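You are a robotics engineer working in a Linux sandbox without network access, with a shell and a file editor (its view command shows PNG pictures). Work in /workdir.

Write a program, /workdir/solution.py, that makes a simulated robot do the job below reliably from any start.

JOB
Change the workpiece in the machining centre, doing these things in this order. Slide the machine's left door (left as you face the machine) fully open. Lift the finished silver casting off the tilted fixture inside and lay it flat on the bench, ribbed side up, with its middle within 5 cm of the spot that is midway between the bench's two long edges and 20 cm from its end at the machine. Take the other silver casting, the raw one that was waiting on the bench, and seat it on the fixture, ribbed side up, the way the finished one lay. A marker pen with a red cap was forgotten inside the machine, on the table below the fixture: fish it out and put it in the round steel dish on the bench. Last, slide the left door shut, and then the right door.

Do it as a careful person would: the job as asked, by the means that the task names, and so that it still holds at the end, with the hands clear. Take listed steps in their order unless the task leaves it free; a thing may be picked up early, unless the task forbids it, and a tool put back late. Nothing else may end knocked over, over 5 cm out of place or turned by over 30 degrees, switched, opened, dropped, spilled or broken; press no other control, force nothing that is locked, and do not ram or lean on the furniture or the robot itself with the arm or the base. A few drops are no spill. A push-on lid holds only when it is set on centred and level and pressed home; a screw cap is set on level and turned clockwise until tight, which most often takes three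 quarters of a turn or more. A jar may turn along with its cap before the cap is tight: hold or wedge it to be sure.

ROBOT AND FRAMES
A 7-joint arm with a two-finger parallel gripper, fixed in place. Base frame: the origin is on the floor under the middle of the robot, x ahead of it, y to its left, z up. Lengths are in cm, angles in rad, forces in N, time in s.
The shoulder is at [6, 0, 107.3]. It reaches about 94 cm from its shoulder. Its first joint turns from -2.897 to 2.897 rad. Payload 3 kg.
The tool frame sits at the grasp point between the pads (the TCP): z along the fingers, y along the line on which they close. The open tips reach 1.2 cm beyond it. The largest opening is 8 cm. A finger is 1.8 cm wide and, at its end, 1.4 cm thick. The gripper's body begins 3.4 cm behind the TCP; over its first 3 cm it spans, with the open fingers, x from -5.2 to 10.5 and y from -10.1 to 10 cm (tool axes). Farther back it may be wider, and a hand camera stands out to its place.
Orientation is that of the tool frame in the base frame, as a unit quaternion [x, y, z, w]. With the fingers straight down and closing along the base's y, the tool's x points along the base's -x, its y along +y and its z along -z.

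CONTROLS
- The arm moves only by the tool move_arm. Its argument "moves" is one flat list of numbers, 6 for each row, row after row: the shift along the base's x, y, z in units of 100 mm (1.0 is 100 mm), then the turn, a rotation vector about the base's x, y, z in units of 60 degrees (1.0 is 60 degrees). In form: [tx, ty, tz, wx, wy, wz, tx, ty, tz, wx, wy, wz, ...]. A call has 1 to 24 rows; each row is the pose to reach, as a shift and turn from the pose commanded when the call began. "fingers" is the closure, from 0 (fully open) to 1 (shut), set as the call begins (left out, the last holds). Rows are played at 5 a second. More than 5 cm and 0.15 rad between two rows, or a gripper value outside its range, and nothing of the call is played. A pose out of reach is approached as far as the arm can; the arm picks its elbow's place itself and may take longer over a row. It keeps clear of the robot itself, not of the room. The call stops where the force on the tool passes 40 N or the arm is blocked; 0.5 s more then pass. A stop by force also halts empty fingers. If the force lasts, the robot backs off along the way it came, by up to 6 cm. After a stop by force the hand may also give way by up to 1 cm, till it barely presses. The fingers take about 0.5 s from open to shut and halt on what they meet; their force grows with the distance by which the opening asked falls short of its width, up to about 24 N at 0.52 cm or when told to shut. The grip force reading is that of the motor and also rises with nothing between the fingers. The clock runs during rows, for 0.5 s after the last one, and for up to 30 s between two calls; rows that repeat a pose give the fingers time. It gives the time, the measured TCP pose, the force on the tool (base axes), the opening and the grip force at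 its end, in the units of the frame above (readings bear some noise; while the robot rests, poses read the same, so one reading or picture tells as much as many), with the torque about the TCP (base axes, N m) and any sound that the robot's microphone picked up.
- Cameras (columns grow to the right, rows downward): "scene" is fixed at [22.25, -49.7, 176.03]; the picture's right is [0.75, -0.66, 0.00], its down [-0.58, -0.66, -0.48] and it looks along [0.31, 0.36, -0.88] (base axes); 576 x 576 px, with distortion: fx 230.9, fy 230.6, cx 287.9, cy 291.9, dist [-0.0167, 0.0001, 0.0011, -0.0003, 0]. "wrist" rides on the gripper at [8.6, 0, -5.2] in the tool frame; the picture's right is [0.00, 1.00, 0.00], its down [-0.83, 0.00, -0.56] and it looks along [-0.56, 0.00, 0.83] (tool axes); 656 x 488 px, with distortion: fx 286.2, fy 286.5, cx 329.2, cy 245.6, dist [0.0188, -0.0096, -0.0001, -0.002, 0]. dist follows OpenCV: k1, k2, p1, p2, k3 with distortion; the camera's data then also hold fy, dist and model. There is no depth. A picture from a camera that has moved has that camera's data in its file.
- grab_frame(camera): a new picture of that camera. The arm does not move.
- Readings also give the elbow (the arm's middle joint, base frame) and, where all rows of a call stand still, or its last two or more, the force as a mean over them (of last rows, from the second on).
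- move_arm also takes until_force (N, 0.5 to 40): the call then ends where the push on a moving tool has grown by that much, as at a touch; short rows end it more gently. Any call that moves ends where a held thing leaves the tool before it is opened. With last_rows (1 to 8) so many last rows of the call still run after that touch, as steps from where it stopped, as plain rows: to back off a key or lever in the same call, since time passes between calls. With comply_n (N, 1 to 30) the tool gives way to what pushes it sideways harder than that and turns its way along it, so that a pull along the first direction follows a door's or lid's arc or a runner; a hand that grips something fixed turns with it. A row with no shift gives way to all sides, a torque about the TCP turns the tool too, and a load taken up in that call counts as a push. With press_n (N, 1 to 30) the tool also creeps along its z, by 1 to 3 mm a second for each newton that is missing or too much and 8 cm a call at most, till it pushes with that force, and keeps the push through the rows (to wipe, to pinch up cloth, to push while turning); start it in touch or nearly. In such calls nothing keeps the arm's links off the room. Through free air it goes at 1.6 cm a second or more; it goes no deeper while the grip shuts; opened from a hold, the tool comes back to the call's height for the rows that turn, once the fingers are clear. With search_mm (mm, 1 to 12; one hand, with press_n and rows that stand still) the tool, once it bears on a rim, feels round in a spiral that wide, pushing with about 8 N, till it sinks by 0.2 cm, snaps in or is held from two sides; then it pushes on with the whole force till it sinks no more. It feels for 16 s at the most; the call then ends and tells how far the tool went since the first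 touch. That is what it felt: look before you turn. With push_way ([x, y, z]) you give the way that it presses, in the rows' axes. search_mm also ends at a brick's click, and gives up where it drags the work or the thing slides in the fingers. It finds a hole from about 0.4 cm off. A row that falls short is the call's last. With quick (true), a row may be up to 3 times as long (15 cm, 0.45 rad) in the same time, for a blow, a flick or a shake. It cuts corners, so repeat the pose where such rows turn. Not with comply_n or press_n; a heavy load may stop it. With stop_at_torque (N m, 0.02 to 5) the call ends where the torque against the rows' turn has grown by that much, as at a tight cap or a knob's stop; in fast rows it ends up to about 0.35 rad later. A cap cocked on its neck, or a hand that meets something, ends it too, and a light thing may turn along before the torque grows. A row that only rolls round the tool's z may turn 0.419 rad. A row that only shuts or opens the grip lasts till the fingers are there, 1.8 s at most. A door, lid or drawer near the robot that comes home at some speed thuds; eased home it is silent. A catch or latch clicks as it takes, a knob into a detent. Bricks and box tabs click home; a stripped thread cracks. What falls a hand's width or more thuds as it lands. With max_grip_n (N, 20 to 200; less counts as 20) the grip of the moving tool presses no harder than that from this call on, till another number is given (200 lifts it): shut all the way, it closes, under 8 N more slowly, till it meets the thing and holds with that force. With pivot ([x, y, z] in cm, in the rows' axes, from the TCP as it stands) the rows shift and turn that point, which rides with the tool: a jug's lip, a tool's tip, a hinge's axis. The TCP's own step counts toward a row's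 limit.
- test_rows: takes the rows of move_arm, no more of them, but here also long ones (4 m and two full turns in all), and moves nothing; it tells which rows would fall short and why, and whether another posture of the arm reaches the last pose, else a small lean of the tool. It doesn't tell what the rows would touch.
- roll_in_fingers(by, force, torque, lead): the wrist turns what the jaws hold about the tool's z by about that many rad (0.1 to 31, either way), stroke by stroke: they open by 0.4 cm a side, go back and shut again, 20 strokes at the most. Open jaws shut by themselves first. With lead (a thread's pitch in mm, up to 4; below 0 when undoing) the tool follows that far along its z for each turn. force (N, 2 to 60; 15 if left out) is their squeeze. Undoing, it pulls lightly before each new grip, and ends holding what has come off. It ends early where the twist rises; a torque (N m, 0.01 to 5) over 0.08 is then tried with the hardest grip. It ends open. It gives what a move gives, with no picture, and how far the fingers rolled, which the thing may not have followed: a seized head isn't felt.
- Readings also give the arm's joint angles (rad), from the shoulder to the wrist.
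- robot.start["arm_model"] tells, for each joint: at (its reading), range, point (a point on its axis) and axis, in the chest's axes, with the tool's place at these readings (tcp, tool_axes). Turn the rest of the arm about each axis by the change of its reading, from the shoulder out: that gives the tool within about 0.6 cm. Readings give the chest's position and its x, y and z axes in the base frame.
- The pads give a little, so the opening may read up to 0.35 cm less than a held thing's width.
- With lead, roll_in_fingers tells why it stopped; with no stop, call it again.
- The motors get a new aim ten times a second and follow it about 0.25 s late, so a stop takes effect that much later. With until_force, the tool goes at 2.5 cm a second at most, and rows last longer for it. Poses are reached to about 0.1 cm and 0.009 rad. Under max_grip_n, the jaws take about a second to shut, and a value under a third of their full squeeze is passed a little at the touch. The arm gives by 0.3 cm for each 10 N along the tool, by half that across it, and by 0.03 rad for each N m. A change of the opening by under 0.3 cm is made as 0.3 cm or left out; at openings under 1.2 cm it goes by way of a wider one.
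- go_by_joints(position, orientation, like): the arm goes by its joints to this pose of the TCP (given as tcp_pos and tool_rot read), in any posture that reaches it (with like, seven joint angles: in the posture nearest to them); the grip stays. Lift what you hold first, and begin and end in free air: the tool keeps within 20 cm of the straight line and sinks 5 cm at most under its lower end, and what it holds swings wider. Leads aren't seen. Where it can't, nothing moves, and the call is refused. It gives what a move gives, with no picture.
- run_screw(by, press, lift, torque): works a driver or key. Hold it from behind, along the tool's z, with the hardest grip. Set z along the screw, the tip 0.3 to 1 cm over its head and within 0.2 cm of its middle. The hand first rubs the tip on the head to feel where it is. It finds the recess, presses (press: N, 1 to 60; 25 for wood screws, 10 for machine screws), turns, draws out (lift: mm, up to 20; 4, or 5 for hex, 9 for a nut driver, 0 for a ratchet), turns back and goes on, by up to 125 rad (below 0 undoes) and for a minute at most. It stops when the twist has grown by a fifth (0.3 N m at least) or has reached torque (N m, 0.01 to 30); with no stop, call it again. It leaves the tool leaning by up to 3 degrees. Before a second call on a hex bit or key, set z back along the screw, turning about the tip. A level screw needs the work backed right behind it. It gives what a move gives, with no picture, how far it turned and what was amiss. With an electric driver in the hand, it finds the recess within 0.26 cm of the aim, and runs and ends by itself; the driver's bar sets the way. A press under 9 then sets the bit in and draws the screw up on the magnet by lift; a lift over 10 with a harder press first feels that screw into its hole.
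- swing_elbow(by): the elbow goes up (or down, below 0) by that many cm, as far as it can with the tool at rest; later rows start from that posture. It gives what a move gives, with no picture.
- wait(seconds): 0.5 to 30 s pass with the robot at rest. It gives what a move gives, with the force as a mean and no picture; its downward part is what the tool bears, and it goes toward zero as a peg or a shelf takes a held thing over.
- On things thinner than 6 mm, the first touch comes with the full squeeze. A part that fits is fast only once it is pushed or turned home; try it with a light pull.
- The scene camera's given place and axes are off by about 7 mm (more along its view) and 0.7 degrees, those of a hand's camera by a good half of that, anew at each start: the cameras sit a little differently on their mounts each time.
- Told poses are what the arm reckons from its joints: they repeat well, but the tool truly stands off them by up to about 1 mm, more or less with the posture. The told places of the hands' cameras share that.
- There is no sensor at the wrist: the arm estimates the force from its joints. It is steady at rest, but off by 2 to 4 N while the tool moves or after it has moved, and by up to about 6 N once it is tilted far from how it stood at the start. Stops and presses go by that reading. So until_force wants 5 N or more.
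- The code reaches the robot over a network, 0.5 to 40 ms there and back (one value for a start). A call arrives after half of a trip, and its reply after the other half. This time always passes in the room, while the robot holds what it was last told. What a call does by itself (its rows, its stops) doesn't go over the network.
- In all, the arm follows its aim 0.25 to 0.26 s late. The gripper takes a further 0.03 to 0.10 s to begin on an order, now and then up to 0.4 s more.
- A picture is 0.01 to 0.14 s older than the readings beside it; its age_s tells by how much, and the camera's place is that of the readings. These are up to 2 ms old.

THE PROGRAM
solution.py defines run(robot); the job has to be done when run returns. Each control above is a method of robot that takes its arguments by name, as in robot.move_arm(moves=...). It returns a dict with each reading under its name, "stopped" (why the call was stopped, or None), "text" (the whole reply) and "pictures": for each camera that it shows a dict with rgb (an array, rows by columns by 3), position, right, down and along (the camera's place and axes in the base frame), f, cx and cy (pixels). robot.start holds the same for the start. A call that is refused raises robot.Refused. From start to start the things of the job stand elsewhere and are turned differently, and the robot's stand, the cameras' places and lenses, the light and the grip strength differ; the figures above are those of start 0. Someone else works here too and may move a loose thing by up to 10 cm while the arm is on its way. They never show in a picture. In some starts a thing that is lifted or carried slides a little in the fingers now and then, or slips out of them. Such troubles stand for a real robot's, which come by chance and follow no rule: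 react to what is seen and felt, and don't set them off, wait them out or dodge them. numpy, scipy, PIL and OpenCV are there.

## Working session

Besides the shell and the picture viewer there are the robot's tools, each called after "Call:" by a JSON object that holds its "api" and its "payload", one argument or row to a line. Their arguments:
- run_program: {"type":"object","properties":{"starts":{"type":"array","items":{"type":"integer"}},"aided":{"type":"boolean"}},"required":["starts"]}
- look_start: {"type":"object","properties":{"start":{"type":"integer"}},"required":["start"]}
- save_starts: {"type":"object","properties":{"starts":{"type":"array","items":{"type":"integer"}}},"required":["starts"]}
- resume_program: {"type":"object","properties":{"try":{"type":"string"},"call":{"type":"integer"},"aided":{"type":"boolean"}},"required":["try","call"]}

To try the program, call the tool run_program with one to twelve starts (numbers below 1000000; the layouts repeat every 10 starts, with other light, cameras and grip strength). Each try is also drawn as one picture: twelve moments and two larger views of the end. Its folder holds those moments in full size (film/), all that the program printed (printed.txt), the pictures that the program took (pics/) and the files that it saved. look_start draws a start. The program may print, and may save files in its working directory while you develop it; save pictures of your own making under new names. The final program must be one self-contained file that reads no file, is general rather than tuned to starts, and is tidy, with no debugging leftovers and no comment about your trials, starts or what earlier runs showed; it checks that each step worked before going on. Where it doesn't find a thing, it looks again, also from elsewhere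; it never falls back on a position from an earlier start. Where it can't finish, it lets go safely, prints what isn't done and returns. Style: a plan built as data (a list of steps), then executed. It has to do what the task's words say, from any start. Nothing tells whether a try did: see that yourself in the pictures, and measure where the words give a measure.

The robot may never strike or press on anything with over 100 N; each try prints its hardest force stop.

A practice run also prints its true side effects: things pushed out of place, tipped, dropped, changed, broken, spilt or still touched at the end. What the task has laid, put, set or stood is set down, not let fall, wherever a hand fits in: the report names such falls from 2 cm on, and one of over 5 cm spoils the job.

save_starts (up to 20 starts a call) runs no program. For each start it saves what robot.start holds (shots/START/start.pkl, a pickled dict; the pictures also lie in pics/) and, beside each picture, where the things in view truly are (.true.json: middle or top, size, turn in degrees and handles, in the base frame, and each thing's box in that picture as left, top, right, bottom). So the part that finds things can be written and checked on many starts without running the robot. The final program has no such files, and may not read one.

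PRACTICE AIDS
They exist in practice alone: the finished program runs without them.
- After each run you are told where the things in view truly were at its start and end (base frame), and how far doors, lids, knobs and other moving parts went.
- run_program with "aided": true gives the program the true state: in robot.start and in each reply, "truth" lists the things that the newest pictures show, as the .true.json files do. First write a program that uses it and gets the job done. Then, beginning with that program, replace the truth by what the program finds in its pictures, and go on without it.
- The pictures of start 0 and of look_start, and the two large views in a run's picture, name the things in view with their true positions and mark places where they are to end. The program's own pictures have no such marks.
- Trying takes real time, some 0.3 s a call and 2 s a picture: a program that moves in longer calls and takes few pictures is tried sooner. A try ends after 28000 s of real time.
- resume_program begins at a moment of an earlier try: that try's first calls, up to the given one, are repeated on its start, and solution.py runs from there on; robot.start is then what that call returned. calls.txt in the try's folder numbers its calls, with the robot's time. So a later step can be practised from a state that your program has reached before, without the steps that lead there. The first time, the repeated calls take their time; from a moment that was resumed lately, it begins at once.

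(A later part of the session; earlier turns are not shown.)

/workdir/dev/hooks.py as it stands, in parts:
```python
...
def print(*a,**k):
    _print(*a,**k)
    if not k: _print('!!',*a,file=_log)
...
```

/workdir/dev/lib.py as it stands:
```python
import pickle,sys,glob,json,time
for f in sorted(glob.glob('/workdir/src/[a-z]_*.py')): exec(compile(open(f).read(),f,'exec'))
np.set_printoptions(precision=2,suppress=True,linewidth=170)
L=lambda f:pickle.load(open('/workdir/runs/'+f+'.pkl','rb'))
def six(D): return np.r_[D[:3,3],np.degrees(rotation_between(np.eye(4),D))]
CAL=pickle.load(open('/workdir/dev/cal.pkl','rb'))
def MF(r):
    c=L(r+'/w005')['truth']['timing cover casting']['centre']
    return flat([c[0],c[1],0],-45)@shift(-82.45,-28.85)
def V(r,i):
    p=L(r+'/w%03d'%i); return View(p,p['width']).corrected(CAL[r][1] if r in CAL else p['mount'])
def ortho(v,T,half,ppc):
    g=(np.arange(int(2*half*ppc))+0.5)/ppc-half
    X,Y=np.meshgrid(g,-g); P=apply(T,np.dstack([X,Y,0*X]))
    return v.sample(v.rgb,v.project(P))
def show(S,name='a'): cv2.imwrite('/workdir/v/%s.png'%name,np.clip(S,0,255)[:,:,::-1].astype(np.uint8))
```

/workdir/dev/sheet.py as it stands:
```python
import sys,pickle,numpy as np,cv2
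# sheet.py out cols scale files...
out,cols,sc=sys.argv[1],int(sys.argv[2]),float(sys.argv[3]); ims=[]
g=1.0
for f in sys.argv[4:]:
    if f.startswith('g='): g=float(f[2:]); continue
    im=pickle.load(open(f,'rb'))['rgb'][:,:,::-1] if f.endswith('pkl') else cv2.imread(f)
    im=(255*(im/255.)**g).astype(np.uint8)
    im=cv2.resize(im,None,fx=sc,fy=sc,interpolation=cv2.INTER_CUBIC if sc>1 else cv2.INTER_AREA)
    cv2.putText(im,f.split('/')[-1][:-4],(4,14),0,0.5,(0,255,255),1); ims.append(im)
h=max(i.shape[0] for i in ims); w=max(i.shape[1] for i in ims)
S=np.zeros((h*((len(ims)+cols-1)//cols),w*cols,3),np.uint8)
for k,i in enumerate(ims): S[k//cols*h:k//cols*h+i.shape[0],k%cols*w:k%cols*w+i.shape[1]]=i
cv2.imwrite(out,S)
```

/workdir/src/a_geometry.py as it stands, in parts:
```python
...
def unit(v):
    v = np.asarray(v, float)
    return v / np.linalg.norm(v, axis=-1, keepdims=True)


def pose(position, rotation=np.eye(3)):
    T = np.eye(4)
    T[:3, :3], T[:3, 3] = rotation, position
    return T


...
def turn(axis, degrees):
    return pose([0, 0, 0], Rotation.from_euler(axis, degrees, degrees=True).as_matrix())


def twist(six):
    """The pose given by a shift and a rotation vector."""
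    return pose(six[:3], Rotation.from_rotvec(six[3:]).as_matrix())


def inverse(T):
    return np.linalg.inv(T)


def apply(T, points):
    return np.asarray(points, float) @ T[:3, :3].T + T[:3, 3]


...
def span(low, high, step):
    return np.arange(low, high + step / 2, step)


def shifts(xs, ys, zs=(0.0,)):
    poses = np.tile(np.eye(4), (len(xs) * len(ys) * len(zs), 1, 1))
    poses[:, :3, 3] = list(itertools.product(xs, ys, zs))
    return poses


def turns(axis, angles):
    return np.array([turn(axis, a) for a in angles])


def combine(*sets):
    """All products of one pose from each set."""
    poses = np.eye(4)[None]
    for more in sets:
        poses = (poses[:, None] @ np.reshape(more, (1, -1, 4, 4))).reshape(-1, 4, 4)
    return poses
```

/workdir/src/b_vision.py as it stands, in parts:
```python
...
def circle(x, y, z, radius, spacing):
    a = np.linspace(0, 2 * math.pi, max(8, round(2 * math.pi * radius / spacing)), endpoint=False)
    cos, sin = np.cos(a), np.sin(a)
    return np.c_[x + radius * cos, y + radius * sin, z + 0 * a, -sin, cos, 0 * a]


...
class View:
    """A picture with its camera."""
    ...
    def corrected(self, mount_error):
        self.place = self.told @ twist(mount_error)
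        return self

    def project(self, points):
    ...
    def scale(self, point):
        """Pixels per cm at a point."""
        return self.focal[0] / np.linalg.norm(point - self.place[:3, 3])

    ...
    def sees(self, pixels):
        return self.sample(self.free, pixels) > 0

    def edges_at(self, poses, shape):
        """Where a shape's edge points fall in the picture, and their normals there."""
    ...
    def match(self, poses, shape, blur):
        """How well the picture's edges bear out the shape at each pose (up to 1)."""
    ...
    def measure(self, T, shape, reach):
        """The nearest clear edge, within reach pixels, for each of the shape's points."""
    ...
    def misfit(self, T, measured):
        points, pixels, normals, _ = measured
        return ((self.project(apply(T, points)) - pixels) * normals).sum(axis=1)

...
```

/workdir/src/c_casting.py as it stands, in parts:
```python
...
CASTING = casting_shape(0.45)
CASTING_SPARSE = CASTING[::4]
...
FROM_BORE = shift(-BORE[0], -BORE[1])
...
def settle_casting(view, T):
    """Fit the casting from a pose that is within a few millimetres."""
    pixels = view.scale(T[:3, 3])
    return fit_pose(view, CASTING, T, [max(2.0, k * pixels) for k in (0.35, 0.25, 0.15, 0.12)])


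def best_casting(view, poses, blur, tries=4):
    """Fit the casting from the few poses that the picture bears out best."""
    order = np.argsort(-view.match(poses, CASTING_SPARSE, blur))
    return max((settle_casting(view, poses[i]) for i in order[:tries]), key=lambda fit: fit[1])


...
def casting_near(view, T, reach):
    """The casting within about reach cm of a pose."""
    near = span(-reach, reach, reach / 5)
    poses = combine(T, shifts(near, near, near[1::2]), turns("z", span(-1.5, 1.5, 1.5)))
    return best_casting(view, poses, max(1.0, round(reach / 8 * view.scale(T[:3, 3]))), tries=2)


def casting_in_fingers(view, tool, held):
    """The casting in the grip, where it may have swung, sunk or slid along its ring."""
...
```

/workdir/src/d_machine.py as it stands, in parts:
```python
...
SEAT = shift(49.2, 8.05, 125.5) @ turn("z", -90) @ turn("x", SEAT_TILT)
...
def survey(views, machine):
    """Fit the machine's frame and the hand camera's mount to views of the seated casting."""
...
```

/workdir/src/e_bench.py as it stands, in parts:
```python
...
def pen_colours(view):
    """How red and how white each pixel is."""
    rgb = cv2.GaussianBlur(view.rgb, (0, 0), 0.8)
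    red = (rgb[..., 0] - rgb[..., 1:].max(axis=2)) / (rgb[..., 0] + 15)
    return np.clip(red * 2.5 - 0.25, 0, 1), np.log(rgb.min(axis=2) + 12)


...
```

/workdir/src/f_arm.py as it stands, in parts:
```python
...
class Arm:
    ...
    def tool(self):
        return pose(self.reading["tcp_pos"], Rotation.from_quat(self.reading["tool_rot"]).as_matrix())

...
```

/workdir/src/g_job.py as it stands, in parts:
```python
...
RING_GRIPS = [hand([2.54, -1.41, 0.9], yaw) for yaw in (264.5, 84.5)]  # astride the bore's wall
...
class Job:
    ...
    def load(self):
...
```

View /workdir/v/a.png

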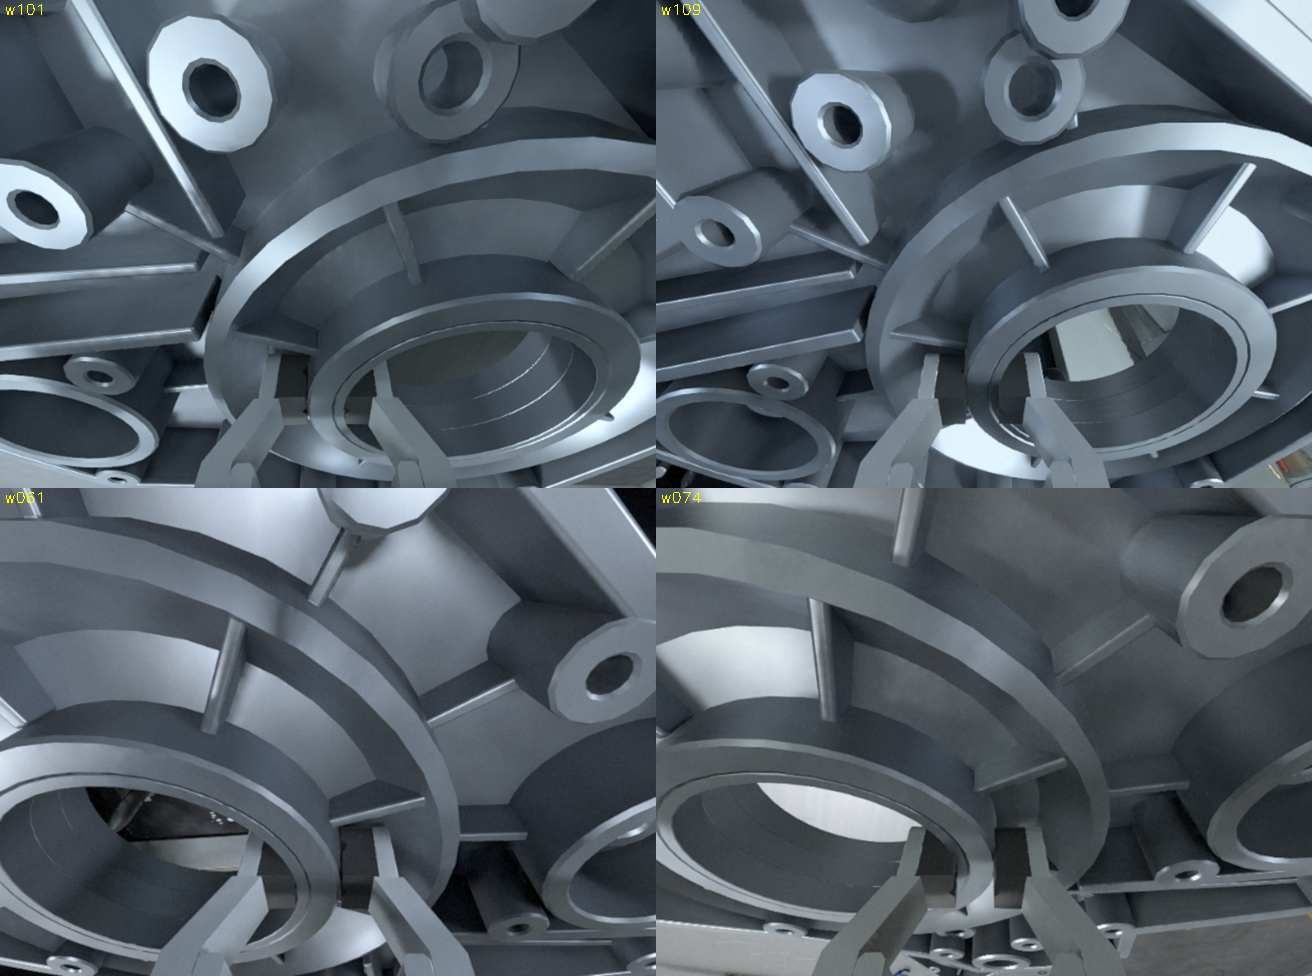

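```bash
cd /workdir/dev; cat > t16.py <<'EOF'
exec(open('lib.py').read())
import re
for r in ['016_start0','016_start1','016_start2','016_start3']:
    ids=sorted(int(f[-7:-4]) for f in glob.glob('/workdir/runs/%s/w*.pkl'%r))
    P={i:L(r+'/w%03d'%i) for i in ids}
    M=MF(r); seat=M@SEAT
    near=[i for i in ids if i<75 and np.linalg.norm(P[i]['T'][:3,3]-seat[:3,3])<14 and P[i]['width']>2][:2]
    m0=P[near[0]]['machine']
    for use in (ids[1:4],ids[1:4]+near[:1],ids[1:4]+near):
        vs=[View(P[i],P[i]['width']) for i in use]
        t=time.time(); m,e,q=survey(vs,m0); 
        out=[]
        for i in near:
            v=View(P[i],P[i]['width']).corrected(e); T,s=casting_near(v,seat,0.8); out.append(six(inverse(seat)@T)[:3])
        print(r,use,six(inverse(M)@m@SEAT@inverse(SEAT))[[5]],six(inverse(seat)@m@SEAT)[:3],e*[1,1,1,57,57,57],round(q,2),*out,round(time.time()-t,1))
EOF
python3 t16.py
```

```text
Traceback (most recent call last):
  File "/workdir/dev/t16.py", line 8, in <module>
    m0=P[near[0]]['machine']
         ~~~~^^^
IndexError: list index out of range
```

```bash
cd /workdir/dev; python3 - <<'EOF'
exec(open('lib.py').read())
for r in ['016_start0','016_start1','016_start2','016_start3']:
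    p=L(r+'/w005'); print(p['truth'].keys(), p['truth']['timing cover casting']['centre'], (MF(r)@SEAT)[:3,3])
EOF
```

```text
dict_keys(['left machine door', 'timing cover casting', 'robot bench', 'raw timing cover', 'fixture seat', 'marker pen', 'chip dish', 'right machine door', 'front fixture clamp']) [78.7, -37.9, 125.5] [ 40.48 -29.1  125.5 ]
dict_keys(['left machine door', 'timing cover casting', 'robot bench', 'raw timing cover', 'fixture seat', 'marker pen', 'chip dish', 'right machine door']) [78.7, -37.9, 125.5] [ 40.48 -29.1  125.5 ]
dict_keys(['left machine door', 'timing cover casting', 'robot bench', 'raw timing cover', 'fixture seat', 'marker pen', 'chip dish', 'right machine door']) [78.7, -30.8, 125.5] [ 40.48 -22.   125.5 ]
dict_keys(['left machine door', 'timing cover casting', 'robot bench', 'raw timing cover', 'fixture seat', 'marker pen', 'chip dish', 'right machine door']) [78.7, -30.8, 125.5] [ 40.48 -22.   125.5 ]
```

```bash
cd /workdir/dev; sed -i 's/shift(-82.45,-28.85)/shift(-49.2,-8.05)/' lib.py; python3 t16.py
```

```text
016_start0 [8, 11, 14] [0.13] [-0.11 -0.04  0.03] [ 0.33 -0.62 -0.74 -0.15 -0.11 -0.26] 0.84 [-0.03  0.01  0.04] [-0.01  0.02  0.03] 1.0
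016_start0 [8, 11, 14, 43] [0.15] [-0.1  -0.03  0.02] [ 0.24 -0.59 -0.65 -0.11 -0.02 -0.34] 0.76 [-0.1  -0.05 -0.02] [-0.08 -0.05 -0.03] 1.6
016_start0 [8, 11, 14, 43, 46] [0.06] [-0.08 -0.06  0.04] [ 0.26 -0.53 -0.68 -0.05 -0.05 -0.26] 0.73 [-0.09 -0.07  0.03] [-0.08 -0.07  0.02] 1.5
016_start1 [8, 11, 14] [-0.1] [ 0.16 -0.26  0.18] [ 0.33 -0.01  0.37 -0.2   0.06 -0.49] 0.64 [0.01 0.19 0.27] [0.01 0.2  0.26] 1.0
016_start1 [8, 11, 14, 52] [-0.21] [ 0.01 -0.08  0.06] [ 0.37  0.15  0.75 -0.03  0.03 -0.46] 0.63 [ 0.01 -0.11  0.02] [ 0.01 -0.12  0.02] 1.3
016_start1 [8, 11, 14, 52, 55] [-0.18] [-0.   -0.07  0.05] [ 0.35  0.12  0.75 -0.07  0.05 -0.49] 0.58 [-0.   -0.09  0.01] [ 0.   -0.1   0.01] 1.7
016_start2 [8, 11, 14] [-0.3] [-0.14  0.21 -0.15] [ 0.04 -0.01 -0.13 -0.15  0.05  0.03] 0.48 [-0.15 -0.01 -0.32] [-0.17 -0.03 -0.31] 1.2
016_start2 [8, 11, 14, 62] [-0.29] [-0.08  0.11 -0.08] [ 0.12  0.01 -0.41 -0.16  0.01 -0.06] 0.48 [-0.08  0.12 -0.07] [-0.09  0.1  -0.07] 1.6
016_start2 [8, 11, 14, 62, 65] [-0.28] [-0.08  0.13 -0.09] [ 0.12 -0.03 -0.41 -0.2  -0.   -0.04] 0.48 [-0.08  0.14 -0.09] [-0.08  0.13 -0.08] 1.8
016_start3 [8, 11, 14] [0.14] [ 0.04 -0.07  0.05] [ 0.08 -0.94 -0.77 -0.26  0.45  0.27] 0.7 [0.02 0.08 0.03] [0.03 0.1  0.04] 1.0
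016_start3 [8, 11, 14, 43] [0.02] [ 0.03 -0.03  0.02] [ 0.11 -0.83 -0.68 -0.14  0.41  0.24] 0.69 [ 0.03 -0.04  0.  ] [ 0.04 -0.03  0.01] 1.2
016_start3 [8, 11, 14, 43, 46] [-0.1] [ 0.04 -0.04  0.03] [ 0.12 -0.8  -0.67 -0.11  0.39  0.32] 0.63 [ 0.04 -0.05  0.01] [ 0.05 -0.05  0.02] 1.4
```

```bash
cd /workdir; for s in 0 1 3; do grep -A200 'put the pen' runs/016_start$s/log.txt | grep -B1 -A0 -E 'picture' | grep picture | tr '\n' ' '; echo; done; python3 dev/sheet.py v/a.png 3 0.66 g=0.8 runs/016_start0/w166.pkl runs/016_start1/w157.pkl runs/016_start3/w157.pkl runs/016_start0/w169.pkl runs/016_start1/w160.pkl runs/016_start3/w160.pkl runs/016_start0/w176.pkl runs/016_start1/w167.pkl runs/016_start3/w167.pkl
```

```text
  #120 picture   #124 picture   #142 picture   #145 picture   #148 picture   #166 picture   #169 picture   #176 picture   #181 picture   #193 picture   #196 picture   #208 picture 
  #134 picture   #138 picture   #157 picture   #160 picture   #167 picture   #172 picture   #184 picture   #187 picture   #199 picture 
  #134 picture   #138 picture   #141 picture   #157 picture   #160 picture   #167 picture   #172 picture   #184 picture 
```

View /workdir/v/a.png

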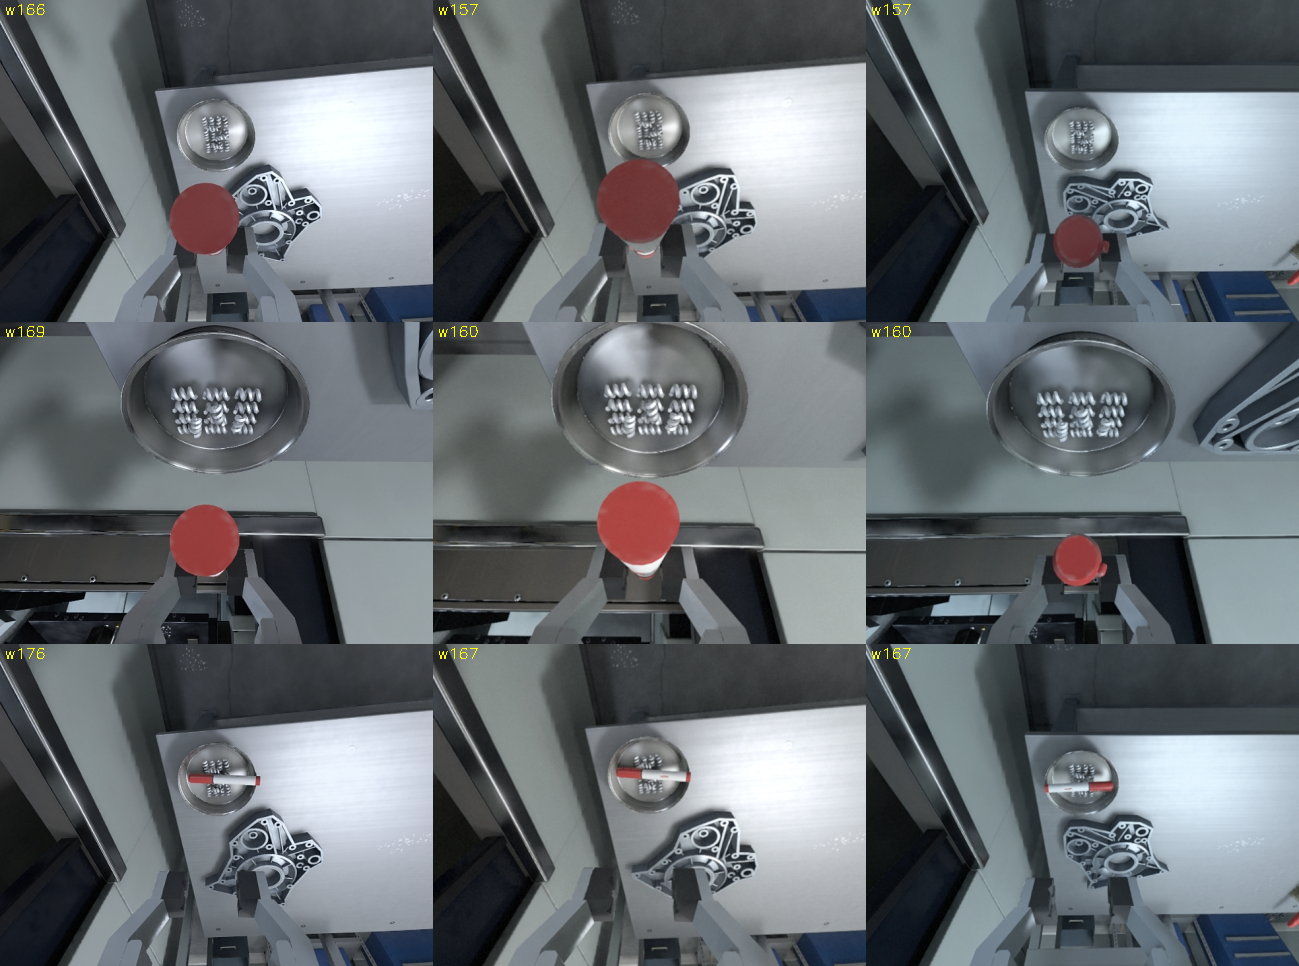

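```bash
cd /workdir/dev; cat > t17.py <<'EOF'
exec(open('lib.py').read())
for r,ids in [('015_start0',[139,142]),('016_start0',[166,169]),('016_start1',[157,160]),('016_start3',[157,160])]:
  for i in ids:
    p=L(r+'/w%03d'%i); v=V(r,i); t=p['truth']['marker pen']; T=p['T']
    red=np.uint8(pen_colours(v)[0]>0.5)
    d=cv2.distanceTransform(red,cv2.DIST_L2,5); y,x=np.unravel_index(d.argmax(),d.shape)
    c=apply(inverse(T),t['centre'])
    ax=unit(T[:3,2]*[1,1,0])
    print(r,i,t['size'],t['yaw'],'centre in tool',c,'px',x,y,round(d.max(),1),end=' ')
    if i==ids[1]:
        E=np.array(t['centre'])-6.8*ax; e=apply(inverse(v.place),E); print('end px',v.project(E),'dist',round(np.linalg.norm(e),2),'z',round(e[2],2),'radius',round(d.max()/v.focal[0]*e[2],3),end='')
    print()
EOF
python3 t17.py
cat > t18.py <<'EOF'
exec(open('lib.py').read())
import re
rng=np.random.default_rng(0)
data=[]
for r in ['015_start0','016_start1','016_start2','016_start3']:
    for f in sorted(glob.glob('/workdir/runs/%s/w*.pkl'%r)):
        i=int(f[-7:-4]); p=L(r+'/w%03d'%i)
        if not 0.9<p['width']<1.45: continue
        v=V(r,i); best=None
        for G in RING_GRIPS:
            T,q=casting_in_fingers(v,p['T'],inverse(G))
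            for k in range(6):
                T2,q2=settle_casting(v,T@twist(rng.normal(size=6)*[.15,.15,.15,.02,.02,.02]))
                if q2>q: T,q=T2,q2
            if best is None or q>best[1]: best=(T,q,G)
        T,q,G=best
        ts=[p['truth'][n] for n in ('raw timing cover','timing cover casting')]
        print(r,i,round(q,2),'err',round(min(np.linalg.norm(T[:3,3]-t['centre']) for t in ts),2),'tcp in casting',apply(inverse(T),p['T'][:3,3]),six(inverse(G)@inverse(T)@p['T'])[3:],p['width'])
        data.append((r,i,T,q,G))
pickle.dump(data,open('inhand.pkl','wb'))
EOF
python3 t18.py
```

```text
015_start0 139 [13.5, 2.0, 1.8] -141.0 centre in tool [-4.42 -0.01  4.85] px 320 359 23.8 
015_start0 142 [13.5, 2.0, 1.8] 135.0 centre in tool [-4.39  0.02  4.84] px 321 360 22.0 end px [317.31 338.97] dist 10.58 z 10.06 radius 0.772
016_start0 166 [13.5, 2.0, 1.8] 40.0 centre in tool [-0.1  -0.17  1.02] px 310 331 51.5 
016_start0 169 [13.5, 2.0, 1.8] -45.0 centre in tool [-0.06 -0.1   1.05] px 310 330 52.3 end px [306.81 327.21] dist 4.89 z 4.69 radius 0.859
016_start1 157 [13.5, 2.0, 1.8] 40.0 centre in tool [-0.65 -0.12  1.31] px 310 303 59.3 
016_start1 160 [13.5, 2.0, 1.8] -45.0 centre in tool [-0.65 -0.12  1.34] px 310 304 60.5 end px [304.53 281.58] dist 4.48 z 4.43 radius 0.936
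016_start3 157 [13.5, 2.0, 1.8] -135.0 centre in tool [-1.98  0.02  1.89] px 321 363 31.2 
016_start3 160 [13.5, 2.0, 1.8] 136.0 centre in tool [-1.99  0.07  1.89] px 320 362 36.4 end px [325.47 369.93] dist 7.05 z 6.47 radius 0.822
015_start0 52 0.76 err 0.05 tcp in casting [ 2.53 -1.41  0.89] [0.5  1.69 0.61] 1.32
015_start0 62 0.77 err 0.1 tcp in casting [ 2.53 -1.37  0.95] [0.33 0.54 0.32] 1.3
015_start0 89 0.71 err 0.07 tcp in casting [ 2.51 -1.4   0.91] [ 0.37 -0.07  0.69] 1.3
015_start0 95 0.75 err 0.08 tcp in casting [ 2.53 -1.42  0.93] [ 0.28 -0.61  0.72] 1.3
015_start0 102 0.74 err 0.01 tcp in casting [ 2.52 -1.42  0.93] [ 0.28 -0.54  0.91] 1.3
015_start0 105 0.73 err 0.08 tcp in casting [ 2.53 -1.41  0.93] [ 0.33 -0.41  0.92] 1.3
015_start0 109 0.76 err 0.07 tcp in casting [ 2.54 -1.38  0.91] [ 0.1  -1.29  0.97] 1.3
016_start1 61 0.53 err 0.2 tcp in casting [ 2.47 -1.41  0.86] [ 2.29  1.56 -1.5 ] 1.32
016_start1 71 0.53 err 1.66 tcp in casting [ 2.88 -0.88  0.56] [ -5.07 -24.11  -9.44] 1.15
016_start1 74 0.57 err 1.8 tcp in casting [ 2.33 -0.54  0.47] [ -5.51 -24.27  -8.45] 1.15
016_start1 100 0.64 err 0.33 tcp in casting [ 2.53 -1.39  0.7 ] [ 0.28 -0.12 -3.31] 1.35
016_start1 108 0.73 err 0.37 tcp in casting [ 2.52 -1.57  0.83] [ 0.23  0.03 -0.01] 1.3
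016_start1 115 0.71 err 0.37 tcp in casting [ 2.42 -1.72  0.83] [ 0.22 -0.04  3.67] 1.27
016_start1 118 0.67 err 0.33 tcp in casting [ 2.44 -1.75  0.85] [ 0.23 -0.06  3.7 ] 1.27
016_start1 122 0.67 err 0.38 tcp in casting [ 2.41 -1.73  0.83] [0.33 0.16 3.9 ] 1.27
016_start2 88 0.69 err 0.34 tcp in casting [ 2.61 -1.36  1.31] [0.58 0.78 1.02] 1.28
016_start2 98 0.62 err 0.34 tcp in casting [ 2.56 -1.75  1.81] [ 1.02 -3.96  7.82] 1.1
016_start3 52 0.7 err 0.08 tcp in casting [ 2.53 -1.38  0.86] [ 0.51  1.2  -0.62] 1.33
016_start3 62 0.71 err 0.13 tcp in casting [ 2.54 -1.4   0.86] [ 0.51  0.89 -0.78] 1.33
016_start3 101 0.64 err 0.13 tcp in casting [ 2.56 -1.35  0.85] [ 0.08 -0.06  1.01] 1.29
016_start3 109 0.7 err 0.1 tcp in casting [ 2.53 -1.78  1.37] [-0.79  3.86  7.6 ] 1.12
016_start3 116 0.68 err 0.1 tcp in casting [ 2.49 -1.84  1.34] [-0.65  1.44  9.17] 1.1
016_start3 119 0.64 err 0.12 tcp in casting [ 2.49 -1.92  1.61] [-0.68  0.06  9.49] 1.07
016_start3 123 0.67 err 0.06 tcp in casting [ 2.53 -1.94  1.54] [-0.78  0.25  9.48] 1.07
```

```bash
cd /workdir/dev; cat > t19.py <<'EOF'
exec(open('lib.py').read())
data=pickle.load(open('inhand.pkl','rb'))
JIT=np.array([twist(s) for s in np.random.default_rng(0).normal(size=(80,6))*[.15,.15,.15,.02,.02,.02]]); JIT[0]=np.eye(4)
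def v1(view,tool,held,b1=8,n1=40,b2=3,n2=6):
    swings = combine(turns("y", span(-24, 24, 2)), turns("x", span(-3, 3, 3)), shifts([0], [0], span(-0.3, 1.2, 0.3)))
    along_ring = combine(inverse(FROM_BORE), turns("z", span(-15, 15, 2)), FROM_BORE)
    poses=combine(tool, swings, held, along_ring)
    poses=poses[np.argsort(-view.match(poses,CASTING_SPARSE,b1))[:n1]]
    return best_casting(view,combine(poses,JIT),b2,n2)
rng=np.random.default_rng(1)
for name,f in [('old',casting_in_fingers),('8/3',v1),('5/2',lambda *a:v1(*a,5,40,2,6)),('5/3 80',lambda *a:v1(*a,5,80,3,6)),('3/2 80',lambda *a:v1(*a,3,80,2,6))]:
    bad=[];t=time.time();n=0;rng=np.random.default_rng(1)
    for r,i,T,q,G in data[1:2]+data[3:4]+data[7:]:
        p=L(r+'/w%03d'%i); v=V(r,i); ts=[p['truth'][n]['centre'] for n in ('raw timing cover','timing cover casting')]
        for k in range(2):
            held=twist(rng.normal(size=6)*[.1,.05,.1,.01,.05,.03])@inverse(G)
            T2,q2=f(v,p['T'],held); n+=1
            e=min(np.linalg.norm(T2[:3,3]-c) for c in ts)
            if e>0.5 or q2<q-0.08: bad.append((r[-1],i,round(e,1),round(q2,2),round(q,2)))
    print(name,round((time.time()-t)/n,2),len(bad),n,bad)
EOF
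python3 t19.py | sed 's/np.float64//g'
```

```text
old 1.13 16 38 [('1', 61, (0.7), (0.3), (0.53)), ('1', 71, (1.3), (0.37), (0.53)), ('1', 71, (1.6), (0.51), (0.53)), ('1', 74, (1.7), (0.57), (0.57)), ('1', 74, (1.2), (0.33), (0.57)), ('1', 108, (0.4), (0.4), (0.73)), ('1', 108, (0.3), (0.5), (0.73)), ('1', 118, (0.2), (0.47), (0.67)), ('1', 122, (0.2), (0.47), (0.67)), ('1', 122, (0.2), (0.46), (0.67)), ('2', 98, (1.4), (0.43), (0.62)), ('3', 101, (0.2), (0.42), (0.64)), ('3', 109, (0.1), (0.47), (0.7)), ('3', 109, (0.1), (0.55), (0.7)), ('3', 116, (0.1), (0.5), (0.68)), ('3', 123, (0.0), (0.52), (0.67))]
8/3 0.74 10 38 [('1', 71, (1.5), (0.43), (0.53)), ('1', 71, (2.5), (0.54), (0.53)), ('1', 74, (1.9), (0.64), (0.57)), ('1', 108, (0.3), (0.44), (0.73)), ('1', 108, (0.2), (0.48), (0.73)), ('1', 118, (0.2), (0.53), (0.67)), ('1', 122, (0.2), (0.52), (0.67)), ('2', 98, (1.8), (0.54), (0.62)), ('3', 109, (0.4), (0.4), (0.7)), ('3', 109, (0.4), (0.41), (0.7))]
5/2 0.7 9 38 [('1', 71, (1.5), (0.44), (0.53)), ('1', 71, (1.8), (0.6), (0.53)), ('1', 74, (1.9), (0.64), (0.57)), ('1', 108, (0.4), (0.43), (0.73)), ('1', 108, (0.2), (0.48), (0.73)), ('2', 98, (1.8), (0.54), (0.62)), ('3', 109, (0.4), (0.41), (0.7)), ('3', 116, (0.1), (0.57), (0.68)), ('3', 116, (0.1), (0.54), (0.68))]
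5/3 80 0.84 8 38 [('1', 71, (1.5), (0.43), (0.53)), ('1', 71, (2.5), (0.54), (0.53)), ('1', 74, (1.9), (0.64), (0.57)), ('1', 108, (0.3), (0.44), (0.73)), ('1', 108, (0.3), (0.5), (0.73)), ('1', 122, (0.2), (0.52), (0.67)), ('3', 109, (0.4), (0.41), (0.7)), ('3', 116, (0.1), (0.57), (0.68))]
3/2 80 0.81 6 38 [('1', 71, (1.5), (0.44), (0.53)), ('1', 71, (1.8), (0.6), (0.53)), ('1', 74, (1.9), (0.64), (0.57)), ('2', 98, (1.8), (0.54), (0.62)), ('3', 109, (0.4), (0.41), (0.7)), ('3', 116, (0.1), (0.57), (0.68))]
```

```bash
cd /workdir/dev; cat > t20.py <<'EOF'
exec(open('lib.py').read())
data=pickle.load(open('inhand.pkl','rb'))
def over(v,T):
    im=v.rgb.copy(); m=v.measure(T,CASTING,3.0); px,n=v.edges_at(T,CASTING)
    for p in px[v.sees(px)]: cv2.circle(im,tuple(np.int32(p)),2,(255,0,0),-1)
    for p in m[1][np.abs(v.misfit(T,m))<1.1]: cv2.circle(im,tuple(np.int32(p)),2,(0,255,0),-1)
    print(m[3],(np.abs(v.misfit(T,m))<1.1).sum(),v.match(T[None],CASTING,1.5),v.match(T[None],CASTING,3),v.match(T[None],CASTING,6),v.scale(T[:3,3]))
    return im
r,i,T,q,G=[d for d in data if d[0]=='016_start1' and d[1]==74][0]
v=V(r,i); p=L(r+'/w074')
best=(None,0); rng=np.random.default_rng(0)
for k in range(150):
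    T0=pose([61.14,60.76,86.88])@pose([0,0,0],(p['T']@turn('y',rng.normal()*8)@turn('z',rng.normal()*2-8)@inverse(G))[:3,:3])
    f=settle_casting(v,T0)
    if f[1]>best[1] and np.linalg.norm(f[0][:3,3]-[61,60.8,86.7])<0.6: best=f
print(best[1],apply(inverse(best[0]),p['T'][:3,3]),six(inverse(G)@inverse(best[0])@p['T'])[3:])
show(np.hstack([over(v,T),over(v,best[0])]))
EOF
python3 t20.py
```

```text
0.6359832635983264 [ 2.4  -2.04  1.46] [ 0.98 -5.67  7.13]
439 236 [0.13] [0.14] [0.16] 30.24388040085637
478 290 [0.16] [0.15] [0.15] 29.38990675536949
```

View /workdir/v/a.png

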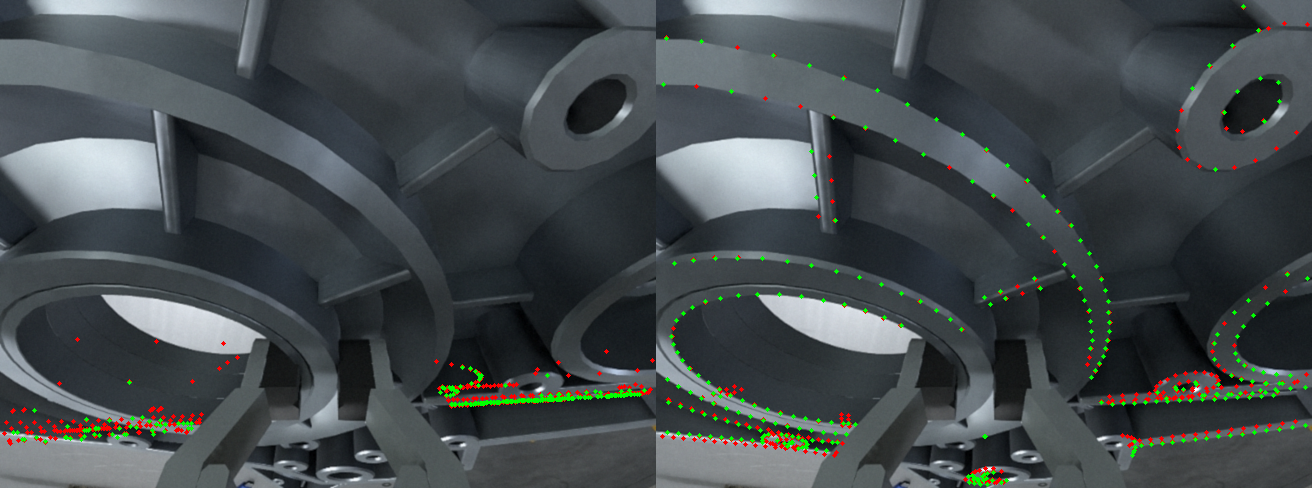

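```bash
cd /workdir/dev; cat > t19.py <<'EOF'
exec(open('lib.py').read())
data=pickle.load(open('inhand.pkl','rb'))
JIT=np.array([twist(s) for s in np.random.default_rng(0).normal(size=(80,6))*[.15,.15,.15,.02,.02,.02]]); JIT[0]=np.eye(4)
def thinned(view,T,shape,cell):
    px=view.project(apply(T,shape[:,:3])); seen=view.sees(px)
    _,first=np.unique(px[seen]//cell,axis=0,return_index=True)
    return shape[seen][first]
def v1(view,tool,held,b1=8,n1=40,b2=3,n2=6,cell=16):
    swings = combine(turns("y", span(-24, 24, 2)), turns("x", span(-3, 3, 3)), shifts([0], [0], span(-0.3, 1.2, 0.3)))
    along_ring = combine(inverse(FROM_BORE), turns("z", span(-15, 15, 2)), FROM_BORE)
    poses=combine(tool, swings, held, along_ring)
    poses=poses[((view.place[:3,3]-poses[:,:3,3])*poses[:,:3,2]).sum(1)>4]
    shape=thinned(view,tool@held,CASTING,cell)
    poses=combine(poses[np.argsort(-view.match(poses,shape,b1))[:n1]],JIT)
    return max((settle_casting(view,T) for T in poses[np.argsort(-view.match(poses,shape,b2))[:n2]]),key=lambda f:f[1])
rng=np.random.default_rng(1)
for name,f in [('8/3',v1),('5/2',lambda *a:v1(*a,5,40,2,6)),('5/3 80',lambda *a:v1(*a,5,80,3,6)),('6/3 24',lambda *a:v1(*a,6,60,3,6,24))]:
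    bad=[];t=time.time();n=0;rng=np.random.default_rng(1)
    for r,i,T,q,G in data[1:2]+data[3:4]+data[7:]:
        p=L(r+'/w%03d'%i); v=V(r,i); ts=[p['truth'][n]['centre'] for n in ('raw timing cover','timing cover casting')]
        for k in range(3):
            held=twist(rng.normal(size=6)*[.1,.05,.1,.01,.05,.03])@inverse(G)
            T2,q2=f(v,p['T'],held); n+=1
            e=min(np.linalg.norm(T2[:3,3]-c) for c in ts)
            if e>0.5 or q2<q-0.08: bad.append((r[-1],i,round(e,1),round(q2,2),round(q,2)))
    print(name,round((time.time()-t)/n,2),len(bad),n,bad)
EOF
python3 t19.py | sed 's/np.float64//g'
```

```text
8/3 0.46 4 57 [('1', 100, (0.4), (0.47), (0.64)), ('3', 116, (0.4), (0.38), (0.68)), ('3', 116, (0.2), (0.43), (0.68)), ('3', 123, (0.4), (0.36), (0.67))]
5/2 0.47 5 57 [('1', 100, (0.2), (0.43), (0.64)), ('1', 100, (0.4), (0.47), (0.64)), ('3', 116, (0.4), (0.38), (0.68)), ('3', 116, (0.2), (0.43), (0.68)), ('3', 123, (0.4), (0.38), (0.67))]
5/3 80 0.58 4 57 [('1', 100, (0.4), (0.47), (0.64)), ('3', 116, (0.4), (0.38), (0.68)), ('3', 116, (0.2), (0.43), (0.68)), ('3', 123, (0.4), (0.36), (0.67))]
6/3 24 0.44 4 57 [('1', 100, (0.3), (0.48), (0.64)), ('3', 116, (0.4), (0.38), (0.68)), ('3', 116, (0.2), (0.43), (0.68)), ('3', 123, (0.4), (0.36), (0.67))]
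```

```bash
cd /workdir/dev; python3 - <<'EOF'
s=open('t19.py').read()
a=s.index('def v1'); b=s.index('    bad=[]')
s=s[:a]+'''def v1(view,tool,held,blurs=(8,4,2),n1=30,n2=5,cell=16,sp=1.0):
    swings = combine(turns("y", span(-24, 24, 3)), shifts(span(-.4,.4,.2), [0], span(-0.3, 1.2, 0.3)))
    along_ring = combine(inverse(FROM_BORE), turns("z", span(-15, 15, 2)), FROM_BORE)
    poses=combine(tool, swings, held, along_ring)
    poses=poses[((view.place[:3,3]-poses[:,:3,3])*poses[:,:3,2]).sum(1)>4]
    shape=thinned(view,tool@held,CASTING,cell)
    rng=np.random.default_rng(0)
    for blur in blurs:
        best=poses[np.argsort(-view.match(poses,shape,blur))[:n1]]
        J=[twist(s) for s in rng.normal(size=(80,6))*[.15,.15,.15,.02,.02,.02]*sp*blur/6]
        poses=combine(best,[np.eye(4)]+J)
    return max((settle_casting(view,T) for T in poses[np.argsort(-view.match(poses,shape,blur))[:n2]]),key=lambda f:f[1])
rng=np.random.default_rng(1)
for name,f in [('842',v1),('632',lambda *a:v1(*a,(6,3,2))),('6432',lambda *a:v1(*a,(6,4,3,2))),('6432 1.5',lambda *a:v1(*a,(6,4,3,2),sp=1.5))]:
'''+s[b:]
open('t19.py','w').write(s)
EOF
python3 t19.py | sed 's/np.float64//g'
```

```text
842 0.56 0 57 []
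632 0.58 0 57 []
6432 0.66 0 57 []
6432 1.5 0.69 0 57 []
```

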